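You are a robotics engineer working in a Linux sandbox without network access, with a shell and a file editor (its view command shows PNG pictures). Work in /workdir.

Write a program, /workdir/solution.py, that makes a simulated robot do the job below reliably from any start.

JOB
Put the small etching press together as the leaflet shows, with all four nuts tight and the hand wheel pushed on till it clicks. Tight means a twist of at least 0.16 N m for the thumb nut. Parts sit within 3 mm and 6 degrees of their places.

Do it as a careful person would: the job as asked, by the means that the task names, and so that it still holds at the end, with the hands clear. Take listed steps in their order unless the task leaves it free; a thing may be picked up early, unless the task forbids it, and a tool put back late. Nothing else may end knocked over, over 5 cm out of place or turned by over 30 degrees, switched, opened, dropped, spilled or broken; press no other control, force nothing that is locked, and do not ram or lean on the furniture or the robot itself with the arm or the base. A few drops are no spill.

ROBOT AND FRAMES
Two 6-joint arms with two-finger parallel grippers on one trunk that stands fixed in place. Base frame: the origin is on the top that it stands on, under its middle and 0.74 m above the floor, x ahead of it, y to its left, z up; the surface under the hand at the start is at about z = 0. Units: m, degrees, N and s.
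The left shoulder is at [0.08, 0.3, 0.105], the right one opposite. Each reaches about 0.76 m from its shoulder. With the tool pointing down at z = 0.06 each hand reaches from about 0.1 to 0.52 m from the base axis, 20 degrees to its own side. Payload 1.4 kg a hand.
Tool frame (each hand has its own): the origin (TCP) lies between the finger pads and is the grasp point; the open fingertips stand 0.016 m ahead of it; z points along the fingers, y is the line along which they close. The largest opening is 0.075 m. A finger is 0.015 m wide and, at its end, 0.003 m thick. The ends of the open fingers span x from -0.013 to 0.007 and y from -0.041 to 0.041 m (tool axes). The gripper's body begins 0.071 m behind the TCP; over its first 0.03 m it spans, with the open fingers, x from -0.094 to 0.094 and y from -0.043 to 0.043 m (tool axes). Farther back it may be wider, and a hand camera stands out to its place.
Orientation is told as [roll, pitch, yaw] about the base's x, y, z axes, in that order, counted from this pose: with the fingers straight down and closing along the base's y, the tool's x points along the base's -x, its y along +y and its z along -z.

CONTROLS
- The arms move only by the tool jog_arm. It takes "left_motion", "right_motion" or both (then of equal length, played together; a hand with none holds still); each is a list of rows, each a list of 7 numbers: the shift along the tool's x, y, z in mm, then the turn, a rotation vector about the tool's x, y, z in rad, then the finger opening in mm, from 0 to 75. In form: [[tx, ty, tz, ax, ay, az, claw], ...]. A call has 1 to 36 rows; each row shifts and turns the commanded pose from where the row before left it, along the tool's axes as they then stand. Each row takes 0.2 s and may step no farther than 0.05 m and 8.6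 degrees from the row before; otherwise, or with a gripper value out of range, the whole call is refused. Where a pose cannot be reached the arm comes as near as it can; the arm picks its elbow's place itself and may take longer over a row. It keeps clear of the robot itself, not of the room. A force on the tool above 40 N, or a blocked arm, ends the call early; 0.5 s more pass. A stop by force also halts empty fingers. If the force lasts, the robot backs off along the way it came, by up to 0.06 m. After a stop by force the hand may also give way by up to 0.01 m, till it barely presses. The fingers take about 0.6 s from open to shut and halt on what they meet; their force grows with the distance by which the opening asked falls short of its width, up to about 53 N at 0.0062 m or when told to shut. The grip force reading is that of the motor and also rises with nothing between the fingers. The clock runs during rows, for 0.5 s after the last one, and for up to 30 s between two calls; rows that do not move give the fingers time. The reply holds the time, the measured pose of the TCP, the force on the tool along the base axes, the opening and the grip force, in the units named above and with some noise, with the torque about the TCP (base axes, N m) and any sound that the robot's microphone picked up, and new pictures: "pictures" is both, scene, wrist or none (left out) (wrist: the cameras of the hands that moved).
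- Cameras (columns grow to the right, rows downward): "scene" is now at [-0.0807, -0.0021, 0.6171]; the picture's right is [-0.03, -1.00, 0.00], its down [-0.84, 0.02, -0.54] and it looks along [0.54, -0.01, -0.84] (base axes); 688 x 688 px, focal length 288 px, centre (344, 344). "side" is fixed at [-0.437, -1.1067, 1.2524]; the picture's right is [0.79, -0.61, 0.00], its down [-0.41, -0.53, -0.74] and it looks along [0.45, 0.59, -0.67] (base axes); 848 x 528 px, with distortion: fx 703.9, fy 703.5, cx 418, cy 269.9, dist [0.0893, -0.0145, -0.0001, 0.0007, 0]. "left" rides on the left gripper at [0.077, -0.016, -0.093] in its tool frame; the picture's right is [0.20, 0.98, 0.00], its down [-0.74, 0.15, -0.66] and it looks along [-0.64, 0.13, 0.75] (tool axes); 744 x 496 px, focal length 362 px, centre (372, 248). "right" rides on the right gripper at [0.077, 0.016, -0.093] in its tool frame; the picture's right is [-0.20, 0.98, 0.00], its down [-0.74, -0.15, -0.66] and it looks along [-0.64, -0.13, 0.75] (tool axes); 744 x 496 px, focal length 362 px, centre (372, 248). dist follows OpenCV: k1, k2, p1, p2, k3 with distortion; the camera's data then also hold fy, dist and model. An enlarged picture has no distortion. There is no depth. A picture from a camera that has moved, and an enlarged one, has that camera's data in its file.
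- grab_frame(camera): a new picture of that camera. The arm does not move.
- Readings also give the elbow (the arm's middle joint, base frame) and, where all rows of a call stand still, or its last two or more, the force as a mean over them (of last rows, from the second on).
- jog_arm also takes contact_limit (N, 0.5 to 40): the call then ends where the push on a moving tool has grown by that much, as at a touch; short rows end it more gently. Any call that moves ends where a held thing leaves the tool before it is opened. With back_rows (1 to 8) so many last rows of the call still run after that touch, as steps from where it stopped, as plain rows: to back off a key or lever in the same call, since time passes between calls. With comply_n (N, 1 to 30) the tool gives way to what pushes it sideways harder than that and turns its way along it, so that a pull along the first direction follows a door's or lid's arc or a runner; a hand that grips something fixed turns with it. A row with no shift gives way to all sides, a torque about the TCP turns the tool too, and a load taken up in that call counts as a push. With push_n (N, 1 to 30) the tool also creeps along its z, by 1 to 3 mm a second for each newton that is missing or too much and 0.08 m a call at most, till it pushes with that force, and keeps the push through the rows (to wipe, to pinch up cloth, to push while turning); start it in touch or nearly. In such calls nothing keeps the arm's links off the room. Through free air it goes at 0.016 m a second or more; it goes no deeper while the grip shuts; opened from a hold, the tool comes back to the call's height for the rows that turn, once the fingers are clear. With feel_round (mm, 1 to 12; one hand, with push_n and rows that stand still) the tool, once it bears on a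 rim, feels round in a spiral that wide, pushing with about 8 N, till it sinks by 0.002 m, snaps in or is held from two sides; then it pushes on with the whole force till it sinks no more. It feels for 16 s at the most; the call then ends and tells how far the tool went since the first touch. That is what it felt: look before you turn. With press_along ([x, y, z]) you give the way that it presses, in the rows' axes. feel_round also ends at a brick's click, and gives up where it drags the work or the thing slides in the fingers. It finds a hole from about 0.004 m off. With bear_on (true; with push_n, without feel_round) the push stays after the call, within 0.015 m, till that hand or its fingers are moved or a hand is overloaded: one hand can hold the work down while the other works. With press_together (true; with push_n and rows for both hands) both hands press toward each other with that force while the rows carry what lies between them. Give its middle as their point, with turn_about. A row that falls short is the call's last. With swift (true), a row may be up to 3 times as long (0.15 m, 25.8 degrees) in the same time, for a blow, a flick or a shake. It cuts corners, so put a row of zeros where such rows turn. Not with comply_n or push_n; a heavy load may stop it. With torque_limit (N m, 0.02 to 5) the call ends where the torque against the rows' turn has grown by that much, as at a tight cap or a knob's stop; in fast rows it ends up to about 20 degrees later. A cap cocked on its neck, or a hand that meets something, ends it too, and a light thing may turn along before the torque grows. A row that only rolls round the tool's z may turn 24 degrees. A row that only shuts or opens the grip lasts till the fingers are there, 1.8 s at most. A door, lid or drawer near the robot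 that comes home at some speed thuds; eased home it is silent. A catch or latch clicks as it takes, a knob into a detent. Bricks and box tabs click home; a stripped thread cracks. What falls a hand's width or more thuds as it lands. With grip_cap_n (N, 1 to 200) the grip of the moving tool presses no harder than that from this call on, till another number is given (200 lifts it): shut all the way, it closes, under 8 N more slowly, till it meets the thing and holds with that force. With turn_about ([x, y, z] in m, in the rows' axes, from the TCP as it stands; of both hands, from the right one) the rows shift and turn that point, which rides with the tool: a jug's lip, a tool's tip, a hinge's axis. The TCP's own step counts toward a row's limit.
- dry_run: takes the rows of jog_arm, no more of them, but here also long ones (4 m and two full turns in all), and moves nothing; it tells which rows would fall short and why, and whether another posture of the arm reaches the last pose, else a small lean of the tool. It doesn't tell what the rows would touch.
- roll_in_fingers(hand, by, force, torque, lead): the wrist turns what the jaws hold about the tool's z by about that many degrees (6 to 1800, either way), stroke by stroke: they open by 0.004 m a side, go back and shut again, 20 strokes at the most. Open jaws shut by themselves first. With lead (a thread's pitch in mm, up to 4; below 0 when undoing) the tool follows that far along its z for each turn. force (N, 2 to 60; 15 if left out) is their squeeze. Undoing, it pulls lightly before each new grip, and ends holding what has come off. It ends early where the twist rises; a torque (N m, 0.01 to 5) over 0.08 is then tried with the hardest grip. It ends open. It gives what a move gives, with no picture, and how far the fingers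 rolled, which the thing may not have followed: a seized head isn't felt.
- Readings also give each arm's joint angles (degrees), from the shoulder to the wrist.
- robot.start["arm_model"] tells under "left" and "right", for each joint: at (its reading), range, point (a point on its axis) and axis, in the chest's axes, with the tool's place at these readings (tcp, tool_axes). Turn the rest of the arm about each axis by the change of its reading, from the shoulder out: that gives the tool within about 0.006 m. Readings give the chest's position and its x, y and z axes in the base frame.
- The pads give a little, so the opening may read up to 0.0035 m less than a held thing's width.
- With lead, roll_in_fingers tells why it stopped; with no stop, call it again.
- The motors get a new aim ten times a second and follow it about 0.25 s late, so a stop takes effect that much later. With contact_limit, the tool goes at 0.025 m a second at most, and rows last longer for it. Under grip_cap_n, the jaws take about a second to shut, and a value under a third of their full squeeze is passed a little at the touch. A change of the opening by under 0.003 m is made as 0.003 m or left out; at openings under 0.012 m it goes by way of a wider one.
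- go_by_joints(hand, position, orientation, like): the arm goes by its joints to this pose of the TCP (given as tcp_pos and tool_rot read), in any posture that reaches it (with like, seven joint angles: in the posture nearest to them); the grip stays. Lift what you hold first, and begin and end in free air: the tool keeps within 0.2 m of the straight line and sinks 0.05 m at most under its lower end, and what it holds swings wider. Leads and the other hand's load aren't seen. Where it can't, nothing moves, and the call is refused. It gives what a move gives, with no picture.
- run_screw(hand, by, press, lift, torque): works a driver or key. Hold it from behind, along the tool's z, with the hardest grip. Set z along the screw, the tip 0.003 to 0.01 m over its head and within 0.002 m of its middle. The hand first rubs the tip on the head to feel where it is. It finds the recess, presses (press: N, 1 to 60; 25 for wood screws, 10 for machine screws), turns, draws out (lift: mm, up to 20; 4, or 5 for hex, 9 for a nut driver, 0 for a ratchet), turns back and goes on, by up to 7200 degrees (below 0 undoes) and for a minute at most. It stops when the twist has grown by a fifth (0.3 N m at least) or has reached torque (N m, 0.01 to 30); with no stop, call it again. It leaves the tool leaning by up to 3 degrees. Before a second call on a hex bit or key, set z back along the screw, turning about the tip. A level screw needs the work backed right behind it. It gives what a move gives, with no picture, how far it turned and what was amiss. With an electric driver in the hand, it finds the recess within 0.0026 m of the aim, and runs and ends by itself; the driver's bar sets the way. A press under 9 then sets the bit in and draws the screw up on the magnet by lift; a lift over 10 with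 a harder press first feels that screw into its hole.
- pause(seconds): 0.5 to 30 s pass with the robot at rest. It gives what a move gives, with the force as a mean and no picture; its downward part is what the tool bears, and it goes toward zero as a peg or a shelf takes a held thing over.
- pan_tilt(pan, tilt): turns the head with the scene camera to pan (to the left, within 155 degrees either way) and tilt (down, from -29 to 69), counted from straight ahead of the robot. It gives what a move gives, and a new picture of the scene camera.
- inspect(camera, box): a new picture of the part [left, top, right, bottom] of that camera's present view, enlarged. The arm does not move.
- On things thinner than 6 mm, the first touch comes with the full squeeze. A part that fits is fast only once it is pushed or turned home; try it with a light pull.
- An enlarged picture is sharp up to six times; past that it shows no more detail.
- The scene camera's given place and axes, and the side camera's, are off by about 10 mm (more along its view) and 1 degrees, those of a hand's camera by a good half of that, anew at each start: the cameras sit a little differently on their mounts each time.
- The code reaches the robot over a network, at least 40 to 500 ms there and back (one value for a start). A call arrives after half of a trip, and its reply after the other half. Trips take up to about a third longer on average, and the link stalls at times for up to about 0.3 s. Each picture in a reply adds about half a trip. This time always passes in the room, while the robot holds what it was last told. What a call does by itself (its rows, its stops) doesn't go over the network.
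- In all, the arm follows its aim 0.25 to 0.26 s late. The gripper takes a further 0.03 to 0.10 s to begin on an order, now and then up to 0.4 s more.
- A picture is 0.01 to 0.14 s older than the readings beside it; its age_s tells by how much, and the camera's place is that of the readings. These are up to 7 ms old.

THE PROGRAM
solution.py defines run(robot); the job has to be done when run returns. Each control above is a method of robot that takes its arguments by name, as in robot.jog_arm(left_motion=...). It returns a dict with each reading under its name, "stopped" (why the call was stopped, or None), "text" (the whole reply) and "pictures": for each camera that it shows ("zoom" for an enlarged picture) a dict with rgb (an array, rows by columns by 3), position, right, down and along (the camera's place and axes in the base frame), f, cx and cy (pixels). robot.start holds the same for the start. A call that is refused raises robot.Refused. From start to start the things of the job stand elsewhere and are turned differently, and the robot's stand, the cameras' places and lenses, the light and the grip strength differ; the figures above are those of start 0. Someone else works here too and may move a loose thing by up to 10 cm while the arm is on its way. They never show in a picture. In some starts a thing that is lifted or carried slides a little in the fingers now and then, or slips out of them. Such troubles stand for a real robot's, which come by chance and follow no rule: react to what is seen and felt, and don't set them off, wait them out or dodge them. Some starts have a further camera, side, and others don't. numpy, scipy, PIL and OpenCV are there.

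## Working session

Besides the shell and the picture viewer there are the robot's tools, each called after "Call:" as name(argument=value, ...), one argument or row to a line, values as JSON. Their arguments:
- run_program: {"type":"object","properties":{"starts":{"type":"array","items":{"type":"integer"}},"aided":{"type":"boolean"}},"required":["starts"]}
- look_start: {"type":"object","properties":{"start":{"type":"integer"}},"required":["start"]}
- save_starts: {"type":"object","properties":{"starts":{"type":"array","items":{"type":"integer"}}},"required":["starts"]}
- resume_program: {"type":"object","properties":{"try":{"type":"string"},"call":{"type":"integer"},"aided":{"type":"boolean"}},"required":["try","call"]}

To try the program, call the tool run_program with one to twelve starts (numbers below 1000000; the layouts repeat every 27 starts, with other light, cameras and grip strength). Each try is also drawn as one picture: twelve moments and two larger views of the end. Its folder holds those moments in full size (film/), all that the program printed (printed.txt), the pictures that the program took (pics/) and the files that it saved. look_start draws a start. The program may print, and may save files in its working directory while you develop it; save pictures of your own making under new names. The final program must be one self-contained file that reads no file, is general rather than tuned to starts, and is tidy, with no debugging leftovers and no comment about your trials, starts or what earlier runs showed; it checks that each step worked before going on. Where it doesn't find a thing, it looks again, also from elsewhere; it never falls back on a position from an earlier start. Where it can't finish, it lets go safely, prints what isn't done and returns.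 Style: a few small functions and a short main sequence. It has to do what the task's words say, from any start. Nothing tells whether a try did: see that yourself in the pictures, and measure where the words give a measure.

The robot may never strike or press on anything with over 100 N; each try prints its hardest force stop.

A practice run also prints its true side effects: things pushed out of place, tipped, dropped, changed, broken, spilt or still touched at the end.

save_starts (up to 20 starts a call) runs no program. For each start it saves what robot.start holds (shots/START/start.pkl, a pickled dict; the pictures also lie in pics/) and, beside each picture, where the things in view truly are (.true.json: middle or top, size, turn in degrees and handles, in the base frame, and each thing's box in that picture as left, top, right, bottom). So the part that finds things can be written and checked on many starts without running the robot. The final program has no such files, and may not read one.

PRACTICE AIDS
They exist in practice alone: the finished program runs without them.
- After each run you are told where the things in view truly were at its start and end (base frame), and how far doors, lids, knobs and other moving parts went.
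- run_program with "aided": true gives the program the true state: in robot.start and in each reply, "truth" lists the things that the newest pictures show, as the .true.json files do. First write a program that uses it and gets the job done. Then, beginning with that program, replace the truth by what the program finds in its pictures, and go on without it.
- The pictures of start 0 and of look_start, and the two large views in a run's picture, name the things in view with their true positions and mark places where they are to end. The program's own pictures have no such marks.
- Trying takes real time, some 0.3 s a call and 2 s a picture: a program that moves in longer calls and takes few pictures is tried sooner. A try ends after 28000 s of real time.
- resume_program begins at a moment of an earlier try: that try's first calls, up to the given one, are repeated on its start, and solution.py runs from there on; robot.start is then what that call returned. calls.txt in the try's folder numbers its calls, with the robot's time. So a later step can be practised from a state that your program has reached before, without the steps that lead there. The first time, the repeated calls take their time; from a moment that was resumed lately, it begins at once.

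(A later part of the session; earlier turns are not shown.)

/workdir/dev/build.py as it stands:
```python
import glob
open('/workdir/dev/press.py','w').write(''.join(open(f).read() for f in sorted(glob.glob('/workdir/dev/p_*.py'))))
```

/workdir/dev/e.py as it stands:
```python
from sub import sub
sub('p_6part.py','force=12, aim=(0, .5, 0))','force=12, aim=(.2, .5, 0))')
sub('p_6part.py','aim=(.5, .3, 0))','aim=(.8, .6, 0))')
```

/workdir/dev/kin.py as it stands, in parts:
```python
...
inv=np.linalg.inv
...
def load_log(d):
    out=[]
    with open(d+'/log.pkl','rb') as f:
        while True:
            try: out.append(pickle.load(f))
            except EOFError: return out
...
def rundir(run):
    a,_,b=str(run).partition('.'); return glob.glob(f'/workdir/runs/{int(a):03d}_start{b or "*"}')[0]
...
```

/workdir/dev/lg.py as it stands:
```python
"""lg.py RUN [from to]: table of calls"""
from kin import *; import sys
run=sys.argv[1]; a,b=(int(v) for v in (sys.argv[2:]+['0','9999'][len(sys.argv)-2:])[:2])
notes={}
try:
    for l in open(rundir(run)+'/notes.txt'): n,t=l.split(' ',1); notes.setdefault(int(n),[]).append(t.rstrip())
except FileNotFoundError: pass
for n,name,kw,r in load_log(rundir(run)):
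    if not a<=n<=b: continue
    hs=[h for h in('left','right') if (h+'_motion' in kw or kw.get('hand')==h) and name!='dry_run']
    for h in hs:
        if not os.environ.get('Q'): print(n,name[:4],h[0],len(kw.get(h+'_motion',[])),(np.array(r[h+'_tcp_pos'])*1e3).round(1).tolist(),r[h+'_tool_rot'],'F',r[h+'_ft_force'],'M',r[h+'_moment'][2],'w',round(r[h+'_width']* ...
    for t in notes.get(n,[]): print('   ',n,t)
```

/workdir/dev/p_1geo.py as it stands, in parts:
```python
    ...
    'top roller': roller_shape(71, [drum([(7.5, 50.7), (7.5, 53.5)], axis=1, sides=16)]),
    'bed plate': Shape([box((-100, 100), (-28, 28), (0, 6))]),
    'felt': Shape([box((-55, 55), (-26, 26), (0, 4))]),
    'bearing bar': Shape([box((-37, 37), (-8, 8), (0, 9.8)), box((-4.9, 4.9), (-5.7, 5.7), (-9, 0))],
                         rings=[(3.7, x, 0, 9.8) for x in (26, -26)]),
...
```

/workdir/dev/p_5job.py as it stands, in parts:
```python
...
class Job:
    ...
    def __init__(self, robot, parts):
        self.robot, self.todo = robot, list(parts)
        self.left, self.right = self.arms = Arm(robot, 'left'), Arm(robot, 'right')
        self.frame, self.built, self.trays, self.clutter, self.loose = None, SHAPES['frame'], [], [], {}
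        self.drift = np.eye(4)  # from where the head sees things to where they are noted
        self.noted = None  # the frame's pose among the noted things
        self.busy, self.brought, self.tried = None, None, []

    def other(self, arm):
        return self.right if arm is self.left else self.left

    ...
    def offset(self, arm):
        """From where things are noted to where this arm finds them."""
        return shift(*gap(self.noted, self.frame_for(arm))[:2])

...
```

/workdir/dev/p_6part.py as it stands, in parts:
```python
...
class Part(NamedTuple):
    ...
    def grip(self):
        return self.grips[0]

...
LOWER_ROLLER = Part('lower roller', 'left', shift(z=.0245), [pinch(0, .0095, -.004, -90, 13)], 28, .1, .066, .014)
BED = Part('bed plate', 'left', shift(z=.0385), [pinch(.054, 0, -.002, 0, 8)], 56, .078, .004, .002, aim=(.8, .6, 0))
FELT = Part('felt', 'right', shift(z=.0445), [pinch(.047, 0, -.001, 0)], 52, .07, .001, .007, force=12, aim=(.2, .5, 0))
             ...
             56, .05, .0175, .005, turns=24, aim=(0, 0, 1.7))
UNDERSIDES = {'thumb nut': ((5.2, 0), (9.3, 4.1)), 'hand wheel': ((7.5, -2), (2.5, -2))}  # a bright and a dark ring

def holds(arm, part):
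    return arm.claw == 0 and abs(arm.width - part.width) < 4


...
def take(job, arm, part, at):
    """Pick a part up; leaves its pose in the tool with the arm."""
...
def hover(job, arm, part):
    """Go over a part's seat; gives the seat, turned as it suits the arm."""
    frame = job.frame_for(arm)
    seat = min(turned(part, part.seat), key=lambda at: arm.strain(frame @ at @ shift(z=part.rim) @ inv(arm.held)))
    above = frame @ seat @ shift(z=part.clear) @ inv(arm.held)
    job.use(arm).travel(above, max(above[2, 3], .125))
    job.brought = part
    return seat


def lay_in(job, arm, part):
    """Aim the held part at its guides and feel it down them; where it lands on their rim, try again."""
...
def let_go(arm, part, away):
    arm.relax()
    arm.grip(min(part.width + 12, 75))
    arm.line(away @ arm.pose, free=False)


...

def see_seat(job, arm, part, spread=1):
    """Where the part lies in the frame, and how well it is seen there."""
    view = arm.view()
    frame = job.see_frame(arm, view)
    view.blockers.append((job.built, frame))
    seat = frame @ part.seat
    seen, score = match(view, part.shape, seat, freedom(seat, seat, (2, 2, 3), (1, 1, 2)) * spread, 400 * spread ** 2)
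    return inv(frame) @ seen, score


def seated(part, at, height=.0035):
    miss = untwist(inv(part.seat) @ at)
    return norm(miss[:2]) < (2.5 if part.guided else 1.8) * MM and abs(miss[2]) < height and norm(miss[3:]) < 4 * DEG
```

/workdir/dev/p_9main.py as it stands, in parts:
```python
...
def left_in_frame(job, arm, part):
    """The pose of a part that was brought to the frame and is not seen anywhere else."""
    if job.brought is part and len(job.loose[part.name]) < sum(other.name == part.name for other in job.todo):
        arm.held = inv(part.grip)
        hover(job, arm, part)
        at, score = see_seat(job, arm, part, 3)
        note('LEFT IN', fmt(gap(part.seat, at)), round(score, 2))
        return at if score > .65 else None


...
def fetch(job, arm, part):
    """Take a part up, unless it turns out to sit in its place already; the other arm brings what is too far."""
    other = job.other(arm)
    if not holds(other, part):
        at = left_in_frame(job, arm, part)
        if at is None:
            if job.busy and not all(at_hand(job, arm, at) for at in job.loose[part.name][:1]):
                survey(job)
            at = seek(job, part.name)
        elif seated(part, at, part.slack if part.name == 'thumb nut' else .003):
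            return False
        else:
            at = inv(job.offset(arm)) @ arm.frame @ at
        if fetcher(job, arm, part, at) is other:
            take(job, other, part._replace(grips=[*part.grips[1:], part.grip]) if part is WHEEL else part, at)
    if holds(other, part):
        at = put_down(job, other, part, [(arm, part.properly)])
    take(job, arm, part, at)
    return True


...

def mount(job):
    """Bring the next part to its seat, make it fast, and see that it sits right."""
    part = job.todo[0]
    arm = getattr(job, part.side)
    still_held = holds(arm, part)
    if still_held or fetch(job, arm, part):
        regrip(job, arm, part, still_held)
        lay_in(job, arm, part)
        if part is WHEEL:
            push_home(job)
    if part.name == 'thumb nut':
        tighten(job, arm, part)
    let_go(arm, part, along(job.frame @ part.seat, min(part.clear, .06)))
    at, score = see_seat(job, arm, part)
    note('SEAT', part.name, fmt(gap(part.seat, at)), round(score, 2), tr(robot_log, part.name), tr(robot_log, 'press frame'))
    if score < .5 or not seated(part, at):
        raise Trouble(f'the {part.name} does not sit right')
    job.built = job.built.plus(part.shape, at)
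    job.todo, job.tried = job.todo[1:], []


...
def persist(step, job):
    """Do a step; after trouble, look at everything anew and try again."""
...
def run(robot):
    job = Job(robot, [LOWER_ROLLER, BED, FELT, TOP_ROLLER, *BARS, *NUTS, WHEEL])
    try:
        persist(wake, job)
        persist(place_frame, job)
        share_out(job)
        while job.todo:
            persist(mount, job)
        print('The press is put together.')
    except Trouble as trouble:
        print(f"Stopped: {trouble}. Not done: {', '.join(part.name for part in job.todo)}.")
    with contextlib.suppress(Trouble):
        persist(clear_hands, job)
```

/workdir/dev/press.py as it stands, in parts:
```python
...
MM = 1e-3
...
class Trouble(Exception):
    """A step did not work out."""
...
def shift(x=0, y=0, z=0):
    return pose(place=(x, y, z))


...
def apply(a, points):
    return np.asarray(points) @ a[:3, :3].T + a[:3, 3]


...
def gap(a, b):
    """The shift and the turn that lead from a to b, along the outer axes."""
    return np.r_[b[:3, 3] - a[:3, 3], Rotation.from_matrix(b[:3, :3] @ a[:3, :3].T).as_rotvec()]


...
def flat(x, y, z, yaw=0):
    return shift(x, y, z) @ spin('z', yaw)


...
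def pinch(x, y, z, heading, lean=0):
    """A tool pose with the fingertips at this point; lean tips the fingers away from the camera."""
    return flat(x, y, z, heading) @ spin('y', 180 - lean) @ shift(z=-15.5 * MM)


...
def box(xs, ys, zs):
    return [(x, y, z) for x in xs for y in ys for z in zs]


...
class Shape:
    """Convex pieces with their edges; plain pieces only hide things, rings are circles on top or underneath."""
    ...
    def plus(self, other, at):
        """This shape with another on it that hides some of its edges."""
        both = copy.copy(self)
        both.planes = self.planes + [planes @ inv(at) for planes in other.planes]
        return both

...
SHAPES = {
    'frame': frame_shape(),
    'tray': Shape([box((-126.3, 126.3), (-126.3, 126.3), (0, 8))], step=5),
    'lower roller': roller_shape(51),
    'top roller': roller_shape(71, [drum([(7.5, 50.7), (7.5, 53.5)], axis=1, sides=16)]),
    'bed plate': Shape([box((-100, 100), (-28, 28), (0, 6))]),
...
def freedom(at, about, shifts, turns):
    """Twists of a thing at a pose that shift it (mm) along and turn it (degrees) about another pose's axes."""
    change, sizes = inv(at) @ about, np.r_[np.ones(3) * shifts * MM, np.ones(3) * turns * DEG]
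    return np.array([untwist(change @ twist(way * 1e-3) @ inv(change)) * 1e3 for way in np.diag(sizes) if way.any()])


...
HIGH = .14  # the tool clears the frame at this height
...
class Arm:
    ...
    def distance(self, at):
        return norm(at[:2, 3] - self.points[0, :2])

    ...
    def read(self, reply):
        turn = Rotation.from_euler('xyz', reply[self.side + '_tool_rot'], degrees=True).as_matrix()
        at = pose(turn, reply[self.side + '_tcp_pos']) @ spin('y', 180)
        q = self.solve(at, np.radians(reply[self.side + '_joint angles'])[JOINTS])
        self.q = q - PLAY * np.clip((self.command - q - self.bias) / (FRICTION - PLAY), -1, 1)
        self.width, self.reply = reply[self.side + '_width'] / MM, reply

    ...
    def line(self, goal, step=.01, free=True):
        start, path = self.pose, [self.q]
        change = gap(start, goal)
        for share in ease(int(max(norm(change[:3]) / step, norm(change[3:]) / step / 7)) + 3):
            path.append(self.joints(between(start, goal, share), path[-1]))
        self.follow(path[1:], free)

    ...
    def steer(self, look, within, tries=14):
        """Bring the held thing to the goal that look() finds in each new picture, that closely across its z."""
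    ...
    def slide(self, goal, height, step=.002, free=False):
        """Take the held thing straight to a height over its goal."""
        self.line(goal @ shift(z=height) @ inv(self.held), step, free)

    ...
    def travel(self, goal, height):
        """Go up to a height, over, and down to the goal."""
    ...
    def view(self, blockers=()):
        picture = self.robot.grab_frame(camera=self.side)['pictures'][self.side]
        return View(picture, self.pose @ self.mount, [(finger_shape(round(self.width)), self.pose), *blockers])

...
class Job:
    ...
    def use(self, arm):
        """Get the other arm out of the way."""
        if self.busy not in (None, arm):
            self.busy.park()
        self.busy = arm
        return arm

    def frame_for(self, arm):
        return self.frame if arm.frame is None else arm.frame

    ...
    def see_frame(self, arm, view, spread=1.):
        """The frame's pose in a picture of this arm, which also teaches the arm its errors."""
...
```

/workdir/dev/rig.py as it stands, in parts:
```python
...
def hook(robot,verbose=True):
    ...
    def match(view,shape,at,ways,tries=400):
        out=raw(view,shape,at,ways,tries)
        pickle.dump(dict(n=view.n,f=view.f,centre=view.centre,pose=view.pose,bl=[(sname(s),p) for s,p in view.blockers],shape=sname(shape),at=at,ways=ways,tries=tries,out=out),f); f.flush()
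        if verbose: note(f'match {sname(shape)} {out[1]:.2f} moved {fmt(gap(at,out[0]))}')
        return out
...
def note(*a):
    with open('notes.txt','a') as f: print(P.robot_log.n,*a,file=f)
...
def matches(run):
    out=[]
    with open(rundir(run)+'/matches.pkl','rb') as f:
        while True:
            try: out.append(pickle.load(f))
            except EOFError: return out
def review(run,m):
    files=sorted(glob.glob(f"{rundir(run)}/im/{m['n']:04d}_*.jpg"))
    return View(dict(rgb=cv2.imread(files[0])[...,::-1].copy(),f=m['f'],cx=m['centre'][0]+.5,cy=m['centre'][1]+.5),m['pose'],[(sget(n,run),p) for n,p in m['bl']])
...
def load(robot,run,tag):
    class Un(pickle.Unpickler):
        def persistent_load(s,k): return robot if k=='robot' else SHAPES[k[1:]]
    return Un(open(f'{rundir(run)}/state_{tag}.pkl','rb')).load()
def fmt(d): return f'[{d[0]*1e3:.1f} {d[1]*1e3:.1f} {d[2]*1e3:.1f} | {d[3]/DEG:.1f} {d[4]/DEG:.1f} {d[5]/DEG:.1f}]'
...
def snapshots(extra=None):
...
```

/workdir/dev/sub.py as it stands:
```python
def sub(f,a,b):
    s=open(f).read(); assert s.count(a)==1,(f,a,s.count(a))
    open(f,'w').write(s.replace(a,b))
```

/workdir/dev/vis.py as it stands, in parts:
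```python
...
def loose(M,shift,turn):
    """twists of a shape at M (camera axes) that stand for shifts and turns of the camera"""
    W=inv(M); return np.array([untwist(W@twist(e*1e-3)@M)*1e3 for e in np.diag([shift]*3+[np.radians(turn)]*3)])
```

```bash
cd /workdir/dev; python3 - <<'E'
from sub import sub
sub('lg.py',"    for t in notes.get(n,[]): print('   ',n,t)","    for t in notes.get(n,[]):\n        if os.environ.get('M') or not t.lstrip().startswith(('match','follow miss')): print('   ',n,t[:200])")
sub('p_5job.py',"        self.busy, self.brought, self.tried = None, None, []\n",
"""        self.busy, self.tried, self.bed_shifts = None, [], 0
        self.brought = set()  # the parts that have been over the frame, counted from the last
        self.last = None  # the part that was mounted last, and what was built before it
""")
sub('p_6part.py',"    job.brought = part\n","    job.brought.add(len(job.todo))\n")
sub('p_6part.py',"UNDERSIDES = {","OFF_BED = pinch(.051, 0, .0025, 0)  # a grip on the felt that keeps the fingertips above the bed plate\nUNDERSIDES = {")
sub('p_6part.py','''def see_seat(job, arm, part, spread=1):''','''def see_seat(job, arm, part, spread=1, among=None):''')
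sub('p_6part.py',"    view.blockers.append((job.built, frame))\n    seat = frame @ part.seat","    view.blockers.append((among or job.built, frame))\n    seat = frame @ part.seat")
sub('p_9main.py',"    if job.brought is part and len(job.loose[part.name]) < sum(other.name == part.name for other in job.todo):",
"    if len(job.todo) in job.brought and len(job.loose[part.name]) < sum(other.name == part.name for other in job.todo):")
sub('p_9main.py',"            at = inv(job.offset(arm)) @ arm.frame @ at\n","            at = inv(job.offset(arm)) @ arm.frame @ at\n            part = part._replace(grips=[OFF_BED]) if part.name == 'felt' else part\n")
sub('p_9main.py','''def mount(job):''','''def check_bed(job, arm, felt):
    """The bed plate rolls at a touch. Where the felt has shifted it, it is to be laid again, with the felt on it."""
    bed, bare = job.last
    at, score = see_seat(job, arm, bed, among=bare.plus(FELT.shape, felt))
    note('BED', fmt(gap(bed.seat, at)), round(score, 2))
    if score > .6 and norm(gap(bed.seat, at)[:2]) > 2.3 * MM and job.bed_shifts < 3:
        job.todo, job.built, job.bed_shifts = [bed, *job.todo], bare, job.bed_shifts + 1
        raise Trouble('the bed plate has shifted')


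def mount(job):''')
sub('p_9main.py',"    if score < .5 or not seated(part, at):\n","    if score > .5 and part.name == 'felt':\n        check_bed(job, arm, at)\n    if score < .5 or not seated(part, at):\n")
sub('p_9main.py',"    job.built = job.built.plus(part.shape, at)\n","    job.last, job.built = (part, job.built), job.built.plus(part.shape, at)\n")
E
python3 build.py
cat > bed1.py <<'E'
import sys; sys.path.insert(0,'/workdir/dev')
from rig import *
def upgrade(job):
    job.brought=set(); job.bed_shifts=0
    bare=copy.copy(job.built); bare.planes=bare.planes[:-1]; job.last=(BED._replace(side=job.todo[0].side),bare)
def run(robot):
    robot=hook(robot); snapshots(); job=load(robot,'43.123','mount2'); upgrade(job)
    while len(job.todo)>7: P.persist(P.mount,job)
    P.persist(P.clear_hands,job)
E
python3 - <<'E'
# offline: how well is the bed seen under the felt in the SEAT-felt pictures?
from rig import *; import re
for run in '43.123 43.108 43.110 43.112 43.115 43.122 41.95 41.96 41.97 41.98 41.99 41.104 37.20 37.21 37.22 37.23 37.24 37.25'.split():
    N=open(rundir(run)+'/notes.txt').read(); n=int(re.findall(r'(\d+) SEAT felt',N)[0]); sb=re.findall(r'SEAT bed plate \[(\S+ \S+)',N)[-1]
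    ms=[m for m in matches(run) if m['n']==n]; m=ms[-1]; v=review(run,m); fr=v.blockers[-1][1]; felt=inv(fr)@m['out'][0]
    bare=SHAPES['frame'].plus(LOWER_ROLLER.shape,LOWER_ROLLER.seat); v.blockers[-1]=(bare.plus(FELT.shape,felt),fr)
    seat=fr@BED.seat; seen,sc=match(v,BED.shape,seat,freedom(seat,seat,(2,2,3),(1,1,2)),400)
    print(run,'bed before',sb,'now',fmt(gap(BED.seat,inv(fr)@seen)),round(sc,2),'felt',fmt(gap(FELT.seat,felt)))
E
```

```text
43.123 bed before -0.0 -0.6 now [-1.0 0.4 -4.0 | 0.1 -0.1 0.2] 0.76 felt [-3.1 0.6 -1.0 | -0.0 -0.1 0.2]
43.108 bed before -0.5 -0.8 now [-0.8 -1.1 -0.9 | 0.1 0.1 0.1] 0.98 felt [-0.4 0.8 -1.4 | 0.1 -0.2 0.4]
43.110 bed before -0.9 -0.1 now [0.0 -0.7 -3.5 | 0.5 -0.8 0.2] 0.93 felt [0.1 0.8 -1.0 | 0.1 -0.1 -0.4]
43.112 bed before -0.7 0.2 now [-0.0 1.0 -2.7 | -0.5 -0.3 -1.2] 0.67 felt [0.3 0.5 -1.1 | 0.1 -0.2 -0.1]
43.115 bed before -0.1 0.2 now [-0.9 -1.4 -2.2 | 0.5 -0.4 0.2] 0.87 felt [-0.9 0.4 -1.8 | 0.1 -0.1 0.1]
43.122 bed before 0.1 0.4 now [0.5 -0.6 -2.8 | 0.4 -0.8 0.7] 0.77 felt [1.0 -0.1 -0.8 | -0.2 -0.2 -0.2]
41.95 bed before -0.3 -0.1 now [-0.1 0.7 -2.0 | -0.0 -0.3 0.2] 0.94 felt [-0.5 1.5 -0.8 | -0.0 -0.1 -0.1]
41.96 bed before -0.7 0.7 now [-0.7 1.8 -2.4 | -0.4 -0.5 -0.4] 0.9 felt [-0.6 0.3 -1.0 | -0.0 0.0 0.0]
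41.97 bed before 1.0 0.6 now [0.8 -1.9 -3.0 | 0.4 -0.9 0.8] 0.92 felt [-1.2 -1.3 -1.2 | -0.1 -0.1 0.7]
41.98 bed before 0.3 -0.2 now [1.3 0.5 -3.5 | -0.2 -0.8 -0.1] 0.87 felt [0.6 0.2 -0.9 | 0.0 -0.2 0.0]
41.99 bed before -0.3 0.3 now [0.1 -1.2 -2.6 | 0.8 -0.5 0.8] 0.86 felt [0.1 0.6 -1.5 | 0.0 -0.1 -0.1]
41.104 bed before 0.6 -0.1 now [1.1 0.1 -3.4 | 0.0 -0.8 -0.1] 0.95 felt [-0.3 -0.1 -1.3 | 0.1 -0.0 -0.1]
37.20 bed before -0.1 -1.0 now [-0.7 -0.7 -0.3 | -0.1 0.3 0.0] 0.95 felt [-0.8 0.5 -0.5 | -0.0 -0.3 0.3]
37.21 bed before 0.0 -0.8 now [0.6 -2.0 -3.1 | 0.5 -0.5 0.5] 0.91 felt [-0.3 0.0 -1.6 | 0.1 -0.1 -0.2]
37.22 bed before -0.8 -0.1 now [-0.2 0.3 -3.4 | -0.2 -0.8 -0.2] 0.95 felt [-0.6 -0.1 -1.0 | 0.1 -0.0 -0.4]
37.23 bed before 0.5 0.3 now [0.2 0.9 -2.3 | -0.1 -0.3 0.0] 0.94 felt [-0.0 0.5 -0.2 | 0.1 -0.0 -0.1]
37.24 bed before -0.5 -0.4 now [-0.4 -1.6 -2.4 | 0.5 -0.3 0.4] 0.96 felt [-0.9 0.3 -0.6 | 0.1 -0.1 0.1]
37.25 bed before -0.3 0.1 now [1.2 0.0 -4.1 | 0.1 -0.2 -0.3] 0.75 felt [0.7 0.0 -0.6 | 0.1 -0.4 -0.1]
```

```bash
cd /workdir/dev; cat > bd.py <<'E'
from rig import *; import re
for run in '43.123 43.108 43.110 43.112 43.115 43.122 41.95 41.96 41.97 41.98 41.99 41.104 37.20 37.21 37.22 37.23 37.24 37.25'.split():
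    N=open(rundir(run)+'/notes.txt').read(); n=int(re.findall(r'(\d+) SEAT felt',N)[0]); sb=re.findall(r'SEAT bed plate \[(\S+ \S+ \S+)',N)[-1]
    ms=[m for m in matches(run) if m['n']==n]; m=ms[-1]; v=review(run,m); fr=v.blockers[-1][1]; felt=inv(fr)@m['out'][0]
    bare=SHAPES['frame'].plus(LOWER_ROLLER.shape,LOWER_ROLLER.seat); v.blockers[-1]=(bare.plus(FELT.shape,felt),fr)
    seat=fr@BED.seat; out=''
    for fd in (((4,1,0),(0,0,.5)),((4,1,.3),(0,0,.5))):
        seen,sc=match(v,BED.shape,seat,freedom(seat,seat,*fd),400); out+=f' {fmt(gap(BED.seat,inv(fr)@seen))} {sc:.2f}'
    print(run,'before',sb,out)
E
python3 bd.py
```

```text
43.123 before -0.0 -0.6 -1.6  [-4.0 -0.6 0.0 | -0.0 0.0 0.7] 0.73 [-3.9 -0.6 -0.2 | -0.0 -0.0 0.8] 0.73
43.108 before -0.5 -0.8 -1.2  [-1.5 -0.9 0.0 | 0.0 -0.0 -0.0] 0.94 [-1.4 -0.9 -0.2 | 0.0 -0.0 -0.0] 0.96
43.110 before -0.9 -0.1 -0.7  [-1.7 0.3 0.0 | 0.0 -0.0 -0.2] 0.87 [-1.6 0.3 -0.1 | -0.0 -0.0 -0.2] 0.89
43.112 before -0.7 0.2 -1.1  [-1.7 -1.4 -0.0 | 0.0 -0.0 0.3] 0.69 [-1.6 -1.4 -0.1 | -0.0 0.0 0.3] 0.70
43.115 before -0.1 0.2 -1.6  [-2.0 -1.5 0.0 | -0.0 -0.0 0.3] 0.79 [-1.8 -0.3 -0.2 | -0.0 -0.0 -0.4] 0.73
43.122 before 0.1 0.4 -1.6  [-0.7 0.2 0.0 | -0.0 0.0 0.0] 0.74 [-0.7 0.2 -0.1 | -0.0 0.0 0.0] 0.75
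41.95 before -0.3 -0.1 -1.4  [-1.2 0.2 0.0 | -0.0 0.0 0.4] 0.82 [-1.0 0.3 -0.2 | -0.0 0.0 0.4] 0.88
41.96 before -0.7 0.7 -1.1  [-2.0 0.9 -0.0 | -0.0 0.0 0.1] 0.77 [-1.9 0.9 -0.1 | -0.0 0.0 0.1] 0.74
41.97 before 1.0 0.6 -1.3  [-0.6 -1.1 0.0 | 0.0 0.0 0.1] 0.79 [-0.5 -1.1 -0.1 | -0.0 0.0 0.1] 0.79
41.98 before 0.3 -0.2 -1.2  [-0.5 1.3 -0.0 | 0.0 -0.0 -0.6] 0.79 [-0.3 1.3 -0.2 | 0.0 -0.0 -0.5] 0.80
41.99 before -0.3 0.3 -1.2  [-1.1 0.3 0.0 | 0.0 -0.0 -0.2] 0.75 [-1.0 0.3 -0.1 | 0.0 -0.0 -0.2] 0.76
41.104 before 0.6 -0.1 -1.2  [-0.5 -0.1 -0.0 | -0.0 0.0 0.0] 0.80 [-0.4 -0.1 -0.2 | 0.0 -0.0 0.0] 0.78
37.20 before -0.1 -1.0 -1.2  [-1.3 -0.7 0.0 | 0.0 0.0 -0.0] 0.96 [-1.2 -0.7 -0.1 | 0.0 -0.0 -0.0] 0.96
37.21 before 0.0 -0.8 -2.0  [-1.2 -0.7 0.0 | -0.0 -0.0 -0.1] 0.74 [-1.1 -0.7 -0.1 | 0.0 -0.0 -0.1] 0.74
37.22 before -0.8 -0.1 -0.7  [-2.0 -0.0 0.0 | -0.0 0.0 -0.0] 0.74 [-1.9 -0.0 -0.2 | -0.0 0.0 -0.0] 0.74
37.23 before 0.5 0.3 -2.1  [-1.1 1.5 0.0 | -0.0 0.0 -0.2] 0.85 [-0.9 1.4 -0.2 | -0.0 0.0 -0.2] 0.85
37.24 before -0.5 -0.4 -1.8  [-1.7 -0.5 0.0 | -0.0 -0.0 -0.1] 0.78 [-1.6 -0.5 -0.1 | -0.0 0.0 -0.1] 0.78
37.25 before -0.3 0.1 -1.1  [-1.4 -0.3 0.0 | 0.0 -0.0 -0.1] 0.83 [-1.4 -0.3 -0.0 | 0.0 -0.0 -0.1] 0.83
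```

```bash
cd /workdir/dev; cat > cal.py <<'E'
from rig import *; import re,ast
for name,tn in (('bed plate',0),('felt',0),('top roller',0),('lower roller',0)):
    A=[]
    for d in sorted(glob.glob('/workdir/runs/0[2-3]*')):
        try: N=open(d+'/notes.txt').read()
        except: continue
        for m in re.finditer(r'SEAT '+name+r' \[(\S+) (\S+) (\S+) \|.*?\] \S+ (\[\(.*?\)\]) (\[\(.*?\)\])\n',N):
            p,f=ast.literal_eval(m[4])[0],ast.literal_eval(m[5])[0]
            l=apply(inv(flat(*f[0][:2],0,f[1]+180)),p[0])*1e3
            A.append([float(m[1]),float(m[2]),float(m[3]),*l,f[0][2]*1e3])
    A=np.array(A); print(name,len(A),'seen',A[:,:3].mean(0).round(2),'true',A[:,3:].mean(0).round(2),'sd diff',(A[:,3:5]-A[:,:2]).std(0).round(2))
print(m[0])
E
python3 cal.py
```

```text
bed plate 28 seen [-0.34  0.01 -1.49] true [-0.61  0.07 42.   50.  ] sd diff [0.51 0.44]
felt 27 seen [-0.52  0.12 -0.86] true [-1.    0.41 47.   50.  ] sd diff [0.59 0.58]
top roller 27 seen [-0.35 -0.67 -0.28] true [-0.37  9.71 62.85 50.  ] sd diff [0.47 0.93]
lower roller 29 seen [-0.39 -0.1  -0.07] true [-0.45  0.25 25.   50.  ] sd diff [0.49 0.39]
SEAT lower roller [-0.4 0.0 0.5 | -0.2 -0.0 -0.3] 0.85 [([0.186, -0.006, 0.025], -178.0, 90)] [([0.186, -0.006, 0.05], -178.0, 0)]
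```

```bash
cd /workdir/runs; ls 043_start122 | tr '\n' ' '; echo; tail -5 043_start122/printed.txt; cat ../dev/fz.py; grep -h "END" 0[34]*/notes.txt | cut -c1-170 | head -30
```

```text
__pycache__ calls.txt film film.png im log.pkl matches.pkl notes.txt pics press.py printed.txt shapes solution.py state_clear_hands.pkl state_mount1.pkl state_mount10.pkl state_mount11.pkl state_mount2.pkl state_mount3.pkl state_mount4.pkl state_mount5.pkl state_mount6.pkl state_mount7.pkl state_mount8.pkl state_mount9.pkl state_place_frame.pkl state_wake.pkl 
it is not clear how the thumb nut lies; looking again
The press is put together.
"""fz.py RUN...: parts in the last zoom picture, against their SEAT notes"""
from rig import *; import re
for run in sys.argv[1:]:
    d=rundir(run); L=load_log(d); k,_,_,r=L[-1]
    if 'zoom' not in r.get('pictures',{}): print(run,'no zoom'); continue
    p=dict(r['pictures']['zoom']); p['rgb']=cv2.imread(f'{d}/im/{k:04d}_zoom.jpg')[...,::-1].copy(); v=View(p)
    class R: start=None
    try: job=load(None,run,'clear_hands')
    except Exception as e: print(run,'no state'); continue
    g=inv(job.drift)@job.frame; full=SHAPES['frame']
    parts=[LOWER_ROLLER,BED,FELT,TOP_ROLLER,*BARS,*NUTS,WHEEL]
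    for q in parts: full=full.plus(q.shape,q.seat)
    fr,s=match(v,full,g,np.vstack([freedom(g,g,(8,8,0),(0,0,3)),freedom(g,v.pose,5,1.5)]),1500); out=[]
    seat={}
    for l in open(d+'/notes.txt'):
        m=re.match(r'\d+ SEAT (.*?) \[(\S+) (\S+)',l)
        if m: seat[m[1]]=float(m[3])
    for part in (BED,FELT,TOP_ROLLER,WHEEL):
        blk=SHAPES['frame']
        for q in parts:
            if q is not part: blk=blk.plus(q.shape,q.seat@shift(z=-.0005*(q is BED)))
        v.blockers=[(blk,fr)]; at=fr@part.seat@shift(z=-.0007*(part in(BED,FELT) if 0 else 0))
        seen,sc=match(v,part.shape,at,freedom(at,fr,(2,3,.5),(.2,.2,1)),600); e=gap(part.seat,inv(fr)@seen)*1e3
        out.append(f'{part.name[:4]} {seat.get(part.name,9):+.1f}>{e[1]:+.1f} (x{e[0]:+.1f} {sc:.2f})')
    print(run,round(s,2),' | '.join(out))
914 END lower rol -1.0,-1.0,25.0; bed plate -1.0,-1.0,42.0 y0.0; felt pad -1.0,0.0,47.0 y0.0; top rolle 0.3,9.0,62.0; bearing b -0.6,41.0,78.0 y0.0; bearing b -0.4,-40.0,
1212 END lower rol -1.0,0.0,25.0; bed plate -0.0,-1.0,42.0 y0.0; felt pad 0.0,2.0,47.0 y0.0; top rolle 0.2,9.0,62.0; bearing b -0.3,41.0,78.0 y-1.0; bearing b 0.3,-41.0,7
992 END lower rol -1.0,0.0,25.0; bed plate 0.0,-0.0,42.0 y0.0; felt pad -1.0,-1.0,47.0 y-1.0; top rolle 0.3,9.0,62.0; bearing b 0.4,41.0,78.0 y0.0; bearing b -0.4,-41.0,7
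1054 END lower rol -0.0,1.0,25.0; bed plate -0.0,0.0,42.0 y0.0; felt pad -0.0,0.0,47.0 y0.0; top rolle 0.8,9.0,62.0; bearing b -0.7,42.0,78.0 y0.0; bearing b 0.7,-41.0,78
1029 END lower rol -1.0,-0.1,25.0; bed plate 0.1,-1.0,42.0 y0.0; felt pad 0.1,-1.0,47.0 y0.0; top rolle -0.6,9.0,62.0; bearing b -0.9,42.0,78.0 y0.0; bearing b -1.1,-41.2
970 END lower rol -1.0,1.0,25.0; bed plate -2.0,-0.0,42.0 y0.0; felt pad -2.0,-0.0,47.0 y0.0; top rolle -0.2,10.0,62.0; bearing b -0.7,41.0,78.0 y0.0; bearing b -0.3,-42.
921 END lower rol 0.0,0.0,25.0; bed plate -1.0,0.0,42.0 y0.0; felt pad 0.0,0.0,47.0 y0.0; top rolle 0.0,9.0,62.0; bearing b 1.0,41.0,78.0 y0.0; bearing b 0.0,-41.0,78.0 y
1135 END lower rol 0.0,-1.0,25.0; bed plate 0.0,-1.0,42.0 y0.0; felt pad -1.1,3.0,47.0 y3.0; top rolle -0.2,10.0,62.0; bearing b -0.3,-41.0,78.0 y0.0; bearing b -0.7,41.0
1268 END lower rol -1.0,0.0,25.0; bed plate -0.0,-1.0,42.0 y1.0; felt pad -3.0,1.1,47.0 y1.0; top rolle 0.2,9.0,62.0; bearing b 0.3,-41.0,78.0 y0.0; bearing b -0.3,42.0,7
983 END lower rol -1.0,1.0,25.0; bed plate -1.0,-1.0,42.0 y0.0; felt pad -1.0,1.0,47.0 y1.0; top rolle -0.2,9.0,62.0; bearing b -0.7,41.0,78.0 y0.0; bearing b -0.3,-40.0,
684 END lower rol -1.0,1.0,25.0; bed plate 1.0,0.0,42.0 y0.0; felt pad -1.0,-1.0,47.0 y-1.0; top rolle -1.0,10.0,62.0; bearing b -59.0,6.0,58.0 y0.0; bearing b 0.0,42.0,7
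1069 END lower rol -1.0,-1.0,25.0; bed plate -0.0,1.0,42.0 y0.0; felt pad -2.0,1.0,47.0 y-1.0; top rolle -0.2,11.0,62.0; bearing b -0.3,-41.0,78.0 y-1.0; bearing b -0.7,4
1079 END lower rol -0.9,1.1,25.0; bed plate 0.9,-1.1,42.0 y-1.0; felt pad 1.0,-0.1,47.0 y0.0; top rolle -0.4,9.0,62.0; bearing b -0.1,41.1,78.0 y0.0; bearing b -0.8,-40.0
1103 END lower rol 0.0,1.0,25.0; bed plate 0.0,1.0,42.0 y0.0; felt pad 1.0,-1.0,47.0 y0.0; top rolle 0.2,9.0,62.0; bearing b -0.3,40.0,78.0 y0.0; bearing b 0.3,-40.0,78.0
1317 END lower rol -1.0,-1.0,25.0; bed plate 3.0,1.0,42.0 y0.0; felt pad 5.0,0.0,47.0 y0.0; top rolle -1.0,9.0,62.0; bearing b -1.0,41.0,78.0 y0.0; bearing b -1.0,-41.0,7
1307 END lower rol -1.0,0.1,25.0; bed plate -0.1,-1.0,42.0 y0.0; felt pad -1.1,-0.9,47.0 y1.0; top rolle -0.4,9.0,62.0; bearing b -1.1,41.2,78.0 y0.0; bearing b 0.1,-41.1
```

```bash
cd /workdir/dev; cp old43/p_*.py . ; python3 build.py; cat > bd.py <<'E'
from rig import *; import re
END=Shape([box((62,100),(-28,28),(0,6))],[box((-100,62),(-28,28),(0,6))]); A=[]
for d in sorted(glob.glob('/workdir/runs/0[2-4]*')):
    run=str(int(d[14:17]))+'.'+d[23:]
    try: N=open(d+'/notes.txt').read(); n=int(re.findall(r'(\d+) SEAT felt',N)[0]); sb=re.findall(r'SEAT bed plate \[(\S+ \S+ \S+)',N)[-1]
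    except Exception: continue
    if int(d[14:17])<28: continue
    ms=[m for m in matches(run) if m['n']==n]; m=ms[-1]; v=review(run,m); fr=v.blockers[-1][1]
    v.blockers[-1]=(SHAPES['frame'],fr); seat=fr@BED.seat@shift(z=-.0008)
    seen,sc=match(v,END,seat,freedom(seat,seat,(4,1,0),(0,0,.3)),400); e=gap(BED.seat,inv(fr)@seen)
    T=[r for k,_,_,r in load_log(d) if k==n][0].get('truth') or []; t=''
    g={x['name']:x for x in T}
    if 'bed plate' in g and 'press frame' in g:
        f=g['press frame']; l=apply(inv(flat(*f['centre'][:2],0,f['yaw']+180)),g['bed plate']['centre'])*1e3; t=l[:2].round(1); A.append(l[:2]-e[:2]*1e3)
    print(run,'before',sb,fmt(e),round(sc,2),t)
print(np.mean(A,0),np.std(A,0))
E
python3 bd.py
```

```text
28.2 before 0.5 0.8 -1.3 [0.0 0.5 -0.8 | 0.0 -0.0 0.0] 1.0 [-0.  1.]
28.5 before -1.2 -0.1 -2.2 [-1.9 -0.2 -0.8 | 0.0 -0.0 -0.0] 0.98 [-1.  0.]
28.6 before -0.7 1.0 -1.9 [-1.6 0.9 -0.8 | 0.0 -0.0 0.1] 0.98 [-1.  1.]
28.7 before -0.8 -0.3 -1.6 [-1.4 -0.2 -0.8 | -0.0 -0.0 -0.0] 0.97 [-1.  -0.1]
28.8 before 0.1 0.2 -1.3 [-0.8 0.8 -0.8 | 0.0 -0.0 0.1] 0.98 [-1.  1.]
28.9 before -0.6 0.3 -1.2 [-1.4 0.7 -0.8 | 0.0 -0.0 0.1] 1.0 [-1.  1.]
30.59 before -0.3 -0.9 -1.7 [-0.3 -0.8 -0.8 | 0.0 -0.0 -0.1] 1.0 [-1. -1.]
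30.63 before 0.4 -0.7 -2.3 [0.4 -0.8 -0.8 | 0.0 -0.0 -0.1] 0.98 [-0. -1.]
30.64 before -0.4 -0.4 -1.0 [-0.1 0.4 -0.8 | -0.0 0.0 0.1] 0.97 [ 0. -0.]
30.65 before -0.5 0.1 -1.7 [-0.5 -0.5 -0.8 | 0.0 0.0 -0.1] 1.0 [-0.  0.]
30.66 before 0.2 -0.3 -1.7 [0.0 0.1 -0.8 | -0.0 -0.0 0.0] 1.0 [1.  0.1]
30.67 before -1.1 0.2 -0.9 [-2.0 0.5 -0.8 | -0.0 -0.0 0.0] 0.98 [-2.  1.]
32.81 before -1.2 0.4 -0.8 [-1.3 -0.1 -0.8 | -0.0 -0.0 -0.0] 0.98 [-1.  0.]
32.82 before 0.4 -0.1 -1.2 [0.1 -0.7 -0.8 | 0.0 -0.0 -0.1] 1.0 [ 0. -1.]
32.84 before -0.6 -0.4 -0.5 [-0.1 -0.5 -0.8 | 0.0 0.0 -0.1] 1.0 [-0.  0.]
32.85 before -0.4 -1.1 -0.8 [-0.5 -0.9 -0.8 | 0.0 0.0 -0.1] 0.98 [-1. -1.]
32.87 before 1.0 -0.7 -0.9 [0.9 -0.2 -0.8 | 0.0 0.0 -0.0] 0.97 [1. 0.]
32.88 before 0.7 -0.7 -1.7 [0.7 -0.7 -0.8 | 0.0 0.0 -0.0] 0.98 [ 0. -1.]
34.41 before 0.9 0.8 -2.1 [0.5 -0.6 -0.8 | 0.0 -0.0 -0.2] 1.0 [ 0. -0.]
34.42 before -0.6 0.3 -0.9 [-0.8 0.8 -0.8 | -0.0 0.0 0.1] 0.98 [0. 1.]
34.43 before -1.4 0.8 -0.8 [-2.2 -0.9 -0.8 | 0.0 -0.0 -0.0] 0.98 [-3. -1.]
34.46 before 1.0 0.4 -1.8 [0.6 -0.9 -0.8 | -0.0 0.0 -0.1] 1.0 [-0.1 -1. ]
37.20 before -0.1 -1.0 -1.2 [-0.7 -0.6 -0.8 | 0.0 0.0 0.0] 0.98 
37.21 before 0.0 -0.8 -2.0 [-0.6 -0.8 -0.8 | 0.0 0.0 -0.1] 0.98 
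37.22 before -0.8 -0.1 -0.7 [-1.4 -0.0 -0.8 | -0.0 0.0 -0.0] 0.98 
37.23 before 0.5 0.3 -2.1 [-0.5 0.9 -0.8 | -0.0 -0.0 0.1] 0.97 
37.24 before -0.5 -0.4 -1.8 [-1.1 -0.6 -0.8 | -0.0 0.0 -0.1] 1.0 
37.25 before -0.3 0.1 -1.1 [-0.9 -0.4 -0.8 | 0.0 0.0 -0.1] 1.0 
41.104 before 0.6 -0.1 -1.2 [0.1 -0.0 -0.8 | -0.0 0.0 0.0] 0.98 
41.95 before -0.3 -0.1 -1.4 [-0.6 0.8 -0.8 | -0.0 0.0 0.1] 1.0 
41.96 before -0.7 0.7 -1.1 [-1.4 0.8 -0.8 | -0.0 0.0 0.1] 1.0 
41.97 before 1.0 0.6 -1.3 [0.1 -0.8 -0.8 | -0.0 0.0 -0.0] 1.0 
41.98 before 0.3 -0.2 -1.2 [0.1 0.3 -0.8 | -0.0 -0.0 0.1] 1.0 
41.99 before -0.3 0.3 -1.2 [-0.5 0.0 -0.8 | -0.0 -0.0 -0.0] 1.0 
43.108 before -0.5 -0.8 -1.2 [-0.9 -0.8 -0.8 | 0.0 0.0 -0.1] 1.0 
43.110 before -0.9 -0.1 -0.7 [-1.1 -0.0 -0.8 | 0.0 -0.0 -0.1] 1.0 
43.112 before -0.7 0.2 -1.1 [-1.1 -0.4 -0.8 | -0.0 0.0 -0.2] 0.98 
43.115 before -0.1 0.2 -1.6 [-1.4 -0.7 -0.8 | -0.0 -0.0 -0.2] 1.0 
43.122 before 0.1 0.4 -1.6 [-0.1 0.2 -0.8 | -0.0 0.0 0.1] 1.0 
43.123 before -0.0 -0.6 -1.6 [-3.4 0.7 -0.8 | -0.0 -0.0 0.1] 1.0 
[0.03132963 0.10388197] [0.53432231 0.28969018]
```

```bash
cd /workdir/dev; python3 - <<'E'
from sub import sub
sub('p_1geo.py',"    'bed plate': Shape([box((-100, 100), (-28, 28), (0, 6))]),\n","    'bed plate': Shape([box((-100, 100), (-28, 28), (0, 6))]),\n    'bed end': Shape([box((62, 100), (-28, 28), (37.7, 43.7))], [box((-100, 62), (-28, 28), (37.7, 43.7))]),  # in the frame\n")
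sub('p_6part.py',"UNDERSIDES = {","OFF_BED = pinch(.051, 0, .0025, 0)  # a grip on the felt that keeps the fingertips above the bed plate\nUNDERSIDES = {")
sub('p_6part.py',"    return arm.claw == 0 and abs(arm.width - part.width) < 4\n","    return arm.claw == 0 and -4 < arm.width - part.width < 3\n")
s=open('p_6part.py').read().rstrip('\n')+'''


def bed_shift(job, arm):
    """How far the bed plate is seen to lie off its seat, along its length."""
    view = arm.view()
    frame = job.see_frame(arm, view)
    view.blockers.append((SHAPES['frame'], frame))
    seen, score = match(view, SHAPES['bed end'], frame, freedom(frame, frame, (5, 1, 0), (0, 0, .3)))
    note('BED', fmt(gap(np.eye(4), inv(frame) @ seen)), round(score, 2))
    return (inv(frame) @ seen)[0, 3] if score > .85 else 0


def centre_bed(job):
    """The bed plate rolls at a touch: see that it lies in the middle, and slide it back there if it does not."""
    arm = job.use(min(job.arms, key=lambda arm: arm.distance(job.frame)))
    arm.grip(BED.width + 12)
    arm.held = inv(shift(x=.004) @ BED.seat @ BED.grip)
    for _ in range(5):
        arm.travel(job.frame_for(arm) @ shift(z=.07) @ inv(arm.held), HIGH)
        off = bed_shift(job, arm)
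        if abs(off) < 2 * MM:
            return
        above = arm.steer(lambda: job.see_frame(arm, arm.view()) @ shift(z=.05), 1.5 * MM, 5)
        arm.slide(above, -.05, .006, True)
        arm.grip(0)
        try:
            arm.line(shift(*above[:3, 0] * -off) @ arm.pose, MM, False)
        finally:
            let_go(arm, BED, shift(z=.05))
    raise Trouble('the bed plate does not stay in the middle')


'''
open('p_6part.py','w').write(s)
sub('p_9main.py',"            at = inv(job.offset(arm)) @ arm.frame @ at\n","            at = inv(job.offset(arm)) @ arm.frame @ at\n            part = part._replace(grips=[OFF_BED]) if part.name == 'felt' else part\n")
sub('p_9main.py',"    at, score = see_seat(job, arm, part)\n    note('SEAT'","    if part.name == 'felt':\n        centre_bed(job, arm)\n    at, score = see_seat(job, arm, part)\n    note('SEAT'")
sub('p_6part.py','''def centre_bed(job):
    """The bed plate rolls at a touch: see that it lies in the middle, and slide it back there if it does not."""
    arm = job.use(min(job.arms, key=lambda arm: arm.distance(job.frame)))
''','''def centre_bed(job, arm=None):
    """The bed plate rolls at a touch: see that it lies in the middle, and slide it back there if it does not."""
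    arm = job.use(arm or min(job.arms, key=lambda arm: arm.distance(job.frame)))
''')
sub('p_9main.py',"        print('The press is put together.')\n","        persist(centre_bed, job)\n        print('The press is put together.')\n")
sub('p_9main.py',"""Not done: {', '.join(part.name for part in job.todo)}.")""","""Not done: {', '.join(part.name for part in job.todo) or 'the last check'}.")""")
E
python3 build.py; tail -3 p_6part.py | cat -A | cut -c1-80; head -3 p_7nut.py; grep -n "SHAPES" p_4find.py
cat > bed1.py <<'E'
"""resume: felt step with the new bed check; then the felt is shoved askew and has to be retaken"""
import sys; sys.path.insert(0,'/workdir/dev')
from rig import *
def run(robot):
    robot=hook(robot); snapshots(); job=load(robot,'43.123','mount2')
    P.persist(P.mount,job)
    # lay it 4 mm off on purpose, then let the program mend it
    for dx,dy in ((-3.5,1.),(3.,-2.)):
        felt=FELT._replace(side='left'); job.todo=[felt]+job.todo; job.built=load(robot,'43.123','mount2').built; arm=job.left
        wrong=felt._replace(seat=shift(dx*MM,dy*MM)@felt.seat,grips=[OFF_BED])
        def misplace(job):
            arm.held=inv(felt.grip); hover(job,arm,felt); at,_=see_seat(job,arm,felt)
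            take(job,arm,wrong,inv(job.offset(arm))@arm.frame@at); lay_in(job,arm,wrong); let_go(arm,felt,shift(z=.06))
        P.persist(misplace,job); job.brought=felt; job.tried=[]
        P.persist(P.mount,job)
    P.persist(P.clear_hands,job)
E
cp bed1.py ../solution.py
```

```text
    raise Trouble('the bed plate does not stay in the middle')$
$
$
# ---------------------------------------------------------------- the thumb nuts

SNUG = .38  # N m as read, of which about .1 is the wrist's friction
56:        (colours, height, middle), corners, merits = LOOKS[name], SHAPES[name].corners, []
80:        fits = [best(self.fit(SHAPES['tray'], guess @ spin('z', turn), 2) for turn in (0, 30, -30))
91:        shape, nut, fits, found = SHAPES[name], name == 'thumb nut', [], []
120:    points = points[~SHAPES['frame'].hides(apply(inv(frame), view.pose[:3, 3]), points)]
```

Call:
resume_program(
  try="043_start123",
  call=156,
)

```text
start 123: the program ran to its end; ended at 578 s after 245 calls; force stops 0; side effects: none; picture: runs/044_start123/film.png
truly, at the start (base frame, m): press frame middle [0.261, 0.185, 0.05], turned -107.0 degrees; lower roller middle [0.225, 0.397, 0.019], turned -87.0 degrees; bed plate middle [0.34, 0.474, 0.016], turned -87.0 degrees; felt pad middle [0.195, -0.04, 0.015], turned -90.0 degrees; top roller middle [0.211, 0.471, 0.019], turned -87.0 degrees; bearing bar middle [0.275, -0.02, 0.016], turned -90.0 degrees; bearing bar middle [0.34, -0.02, 0.016], turned -90.0 degrees; thumb nut middle [0.345, -0.166, 0.012], turned -119.0 degrees; thumb nut middle [0.351, -0.119, 0.012], turned 27.0 degrees; thumb nut middle [0.288, -0.283, 0.007], turned 21.0 degrees; thumb nut middle [0.377, -0.251, 0.007], turned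 19.0 degrees; hand wheel middle [0.088, -0.058, 0.015], turned 104.0 degrees; press leaflet middle [0.52, 0.19, 0.133], turned -90.0 degrees; yellow t-shirt middle [0.503, -0.221, 0.032], its own corners (two of the hem, then the upper outer ends) [[0.424, -0.225, 0.001], [0.496, -0.217, 0.001], [0.552, -0.319, 0.001], [0.448, -0.144, 0.001]], the middle of its top edge [0.587, -0.243, 0.005], 21% lying open; roller tray middle [0.265, 0.47, 0.007], turned -87.0 degrees; fittings tray middle [0.265, -0.08, 0.008], turned -90.0 degrees
truly, at the end (base frame, m): press frame middle [0.266, 0.114, 0.05], turned -179.0 degrees; lower roller middle [0.265, 0.113, 0.025], turned -179.0 degrees; bed plate middle [0.266, 0.115, 0.042], turned -179.0 degrees; felt pad middle [0.266, 0.114, 0.047], turned 1.0 degrees; top roller middle [0.211, 0.471, 0.019], turned -87.0 degrees; bearing bar middle [0.275, -0.02, 0.016], turned -90.0 degrees; bearing bar middle [0.34, -0.02, 0.016], turned -90.0 degrees; thumb nut middle [0.345, -0.166, 0.012], turned -119.0 degrees; thumb nut middle [0.351, -0.119, 0.012], turned 27.0 degrees; thumb nut middle [0.288, -0.283, 0.007], turned 21.0 degrees; thumb nut middle [0.377, -0.251, 0.007], turned 19.0 degrees; hand wheel middle [0.088, -0.058, 0.015], turned 104.0 degrees; roller tray middle [0.266, 0.47, 0.007], turned -87.0 degrees; fern print tea towel middle [0.514, 0.622, 0.029], its own corners [[0.406, 0.654, 0.001], [0.482, 0.558, 0.001], [0.549, 0.561, 0.001], [0.499, 0.712, 0.001]], 22% lying open
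```

```bash
cd /workdir/dev; Q=1 python3 lg.py 44.123 0 999 | grep -E "BED|SEAT|TROUBLE|GRASP|HELD|LOW |LEFT|STATE" | cut -c1-120
```

```text
    18 GRASP felt [1.3 0.4 1.4 | 0.2 -0.3 -0.2]
    21 HELD [2.3 -0.3 0.1 | 0.2 0.6 -0.5]
    33 LOW felt [-0.2 0.3 1.6 | -0.2 0.3 -0.2]
    43 BED [-3.5 0.8 0.0 | 0.0 -0.0 0.2] 1.0
    58 BED [0.1 0.4 0.0 | -0.0 -0.0 0.1] 0.98
    59 SEAT felt [0.1 1.0 -0.8 | -0.0 -0.3 -0.7] 1.0 [] []
    59 STATE mount3 343.6
    73 GRASP felt [-0.6 -0.6 0.4 | -0.3 -0.3 -0.4]
    76 HELD [-0.3 0.1 -0.7 | -0.2 0.6 -0.1]
    86 LOW felt [-1.3 1.5 -0.2 | 0.2 0.5 0.2]
    97 LOW felt [-1.1 1.7 -0.6 | 0.1 0.3 0.1]
    106 LOW felt [0.8 0.3 -0.7 | 0.1 0.2 0.2]
    110 STATE misplace 408.9
    114 LEFT IN [-3.1 1.4 -1.0 | -0.1 -0.6 0.1] 1.0
    126 GRASP felt [-0.2 -0.3 0.4 | 0.2 -0.3 -0.3]
    129 HELD [0.5 -0.0 -0.6 | 0.1 0.5 -0.2]
    143 LOW felt [-0.8 0.7 -0.6 | -0.1 0.2 -0.1]
    153 BED [-0.0 0.5 0.0 | 0.0 0.0 0.1] 0.97
    154 SEAT felt [-1.0 0.8 -0.8 | -0.0 -0.2 -0.2] 1.0 [] []
    154 STATE mount3 460.8
    170 GRASP felt [-1.2 -0.6 -0.3 | -0.3 -0.2 -0.2]
    173 HELD [-0.6 0.1 -1.2 | -0.2 0.7 -0.0]
    183 LOW felt [-0.2 0.5 -0.6 | 0.1 0.2 0.5]
    187 STATE misplace 502.6
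    191 LEFT IN [2.3 -1.0 -1.3 | -0.3 -1.1 0.0] 1.0
    203 GRASP felt [-0.1 -0.6 0.5 | 0.0 -0.5 -0.2]
    206 HELD [-0.2 0.2 -1.1 | -0.1 0.9 0.1]
    224 LOW felt [0.6 0.3 -0.5 | -0.5 -0.1 0.1]
    234 BED [-0.0 0.9 -0.0 | -0.0 0.0 0.1] 1.0
    235 SEAT felt [0.4 0.3 -0.8 | -0.2 -0.4 0.0] 1.0 [] []
    235 STATE mount3 560.2
    245 STATE clear_hands 577.8
```

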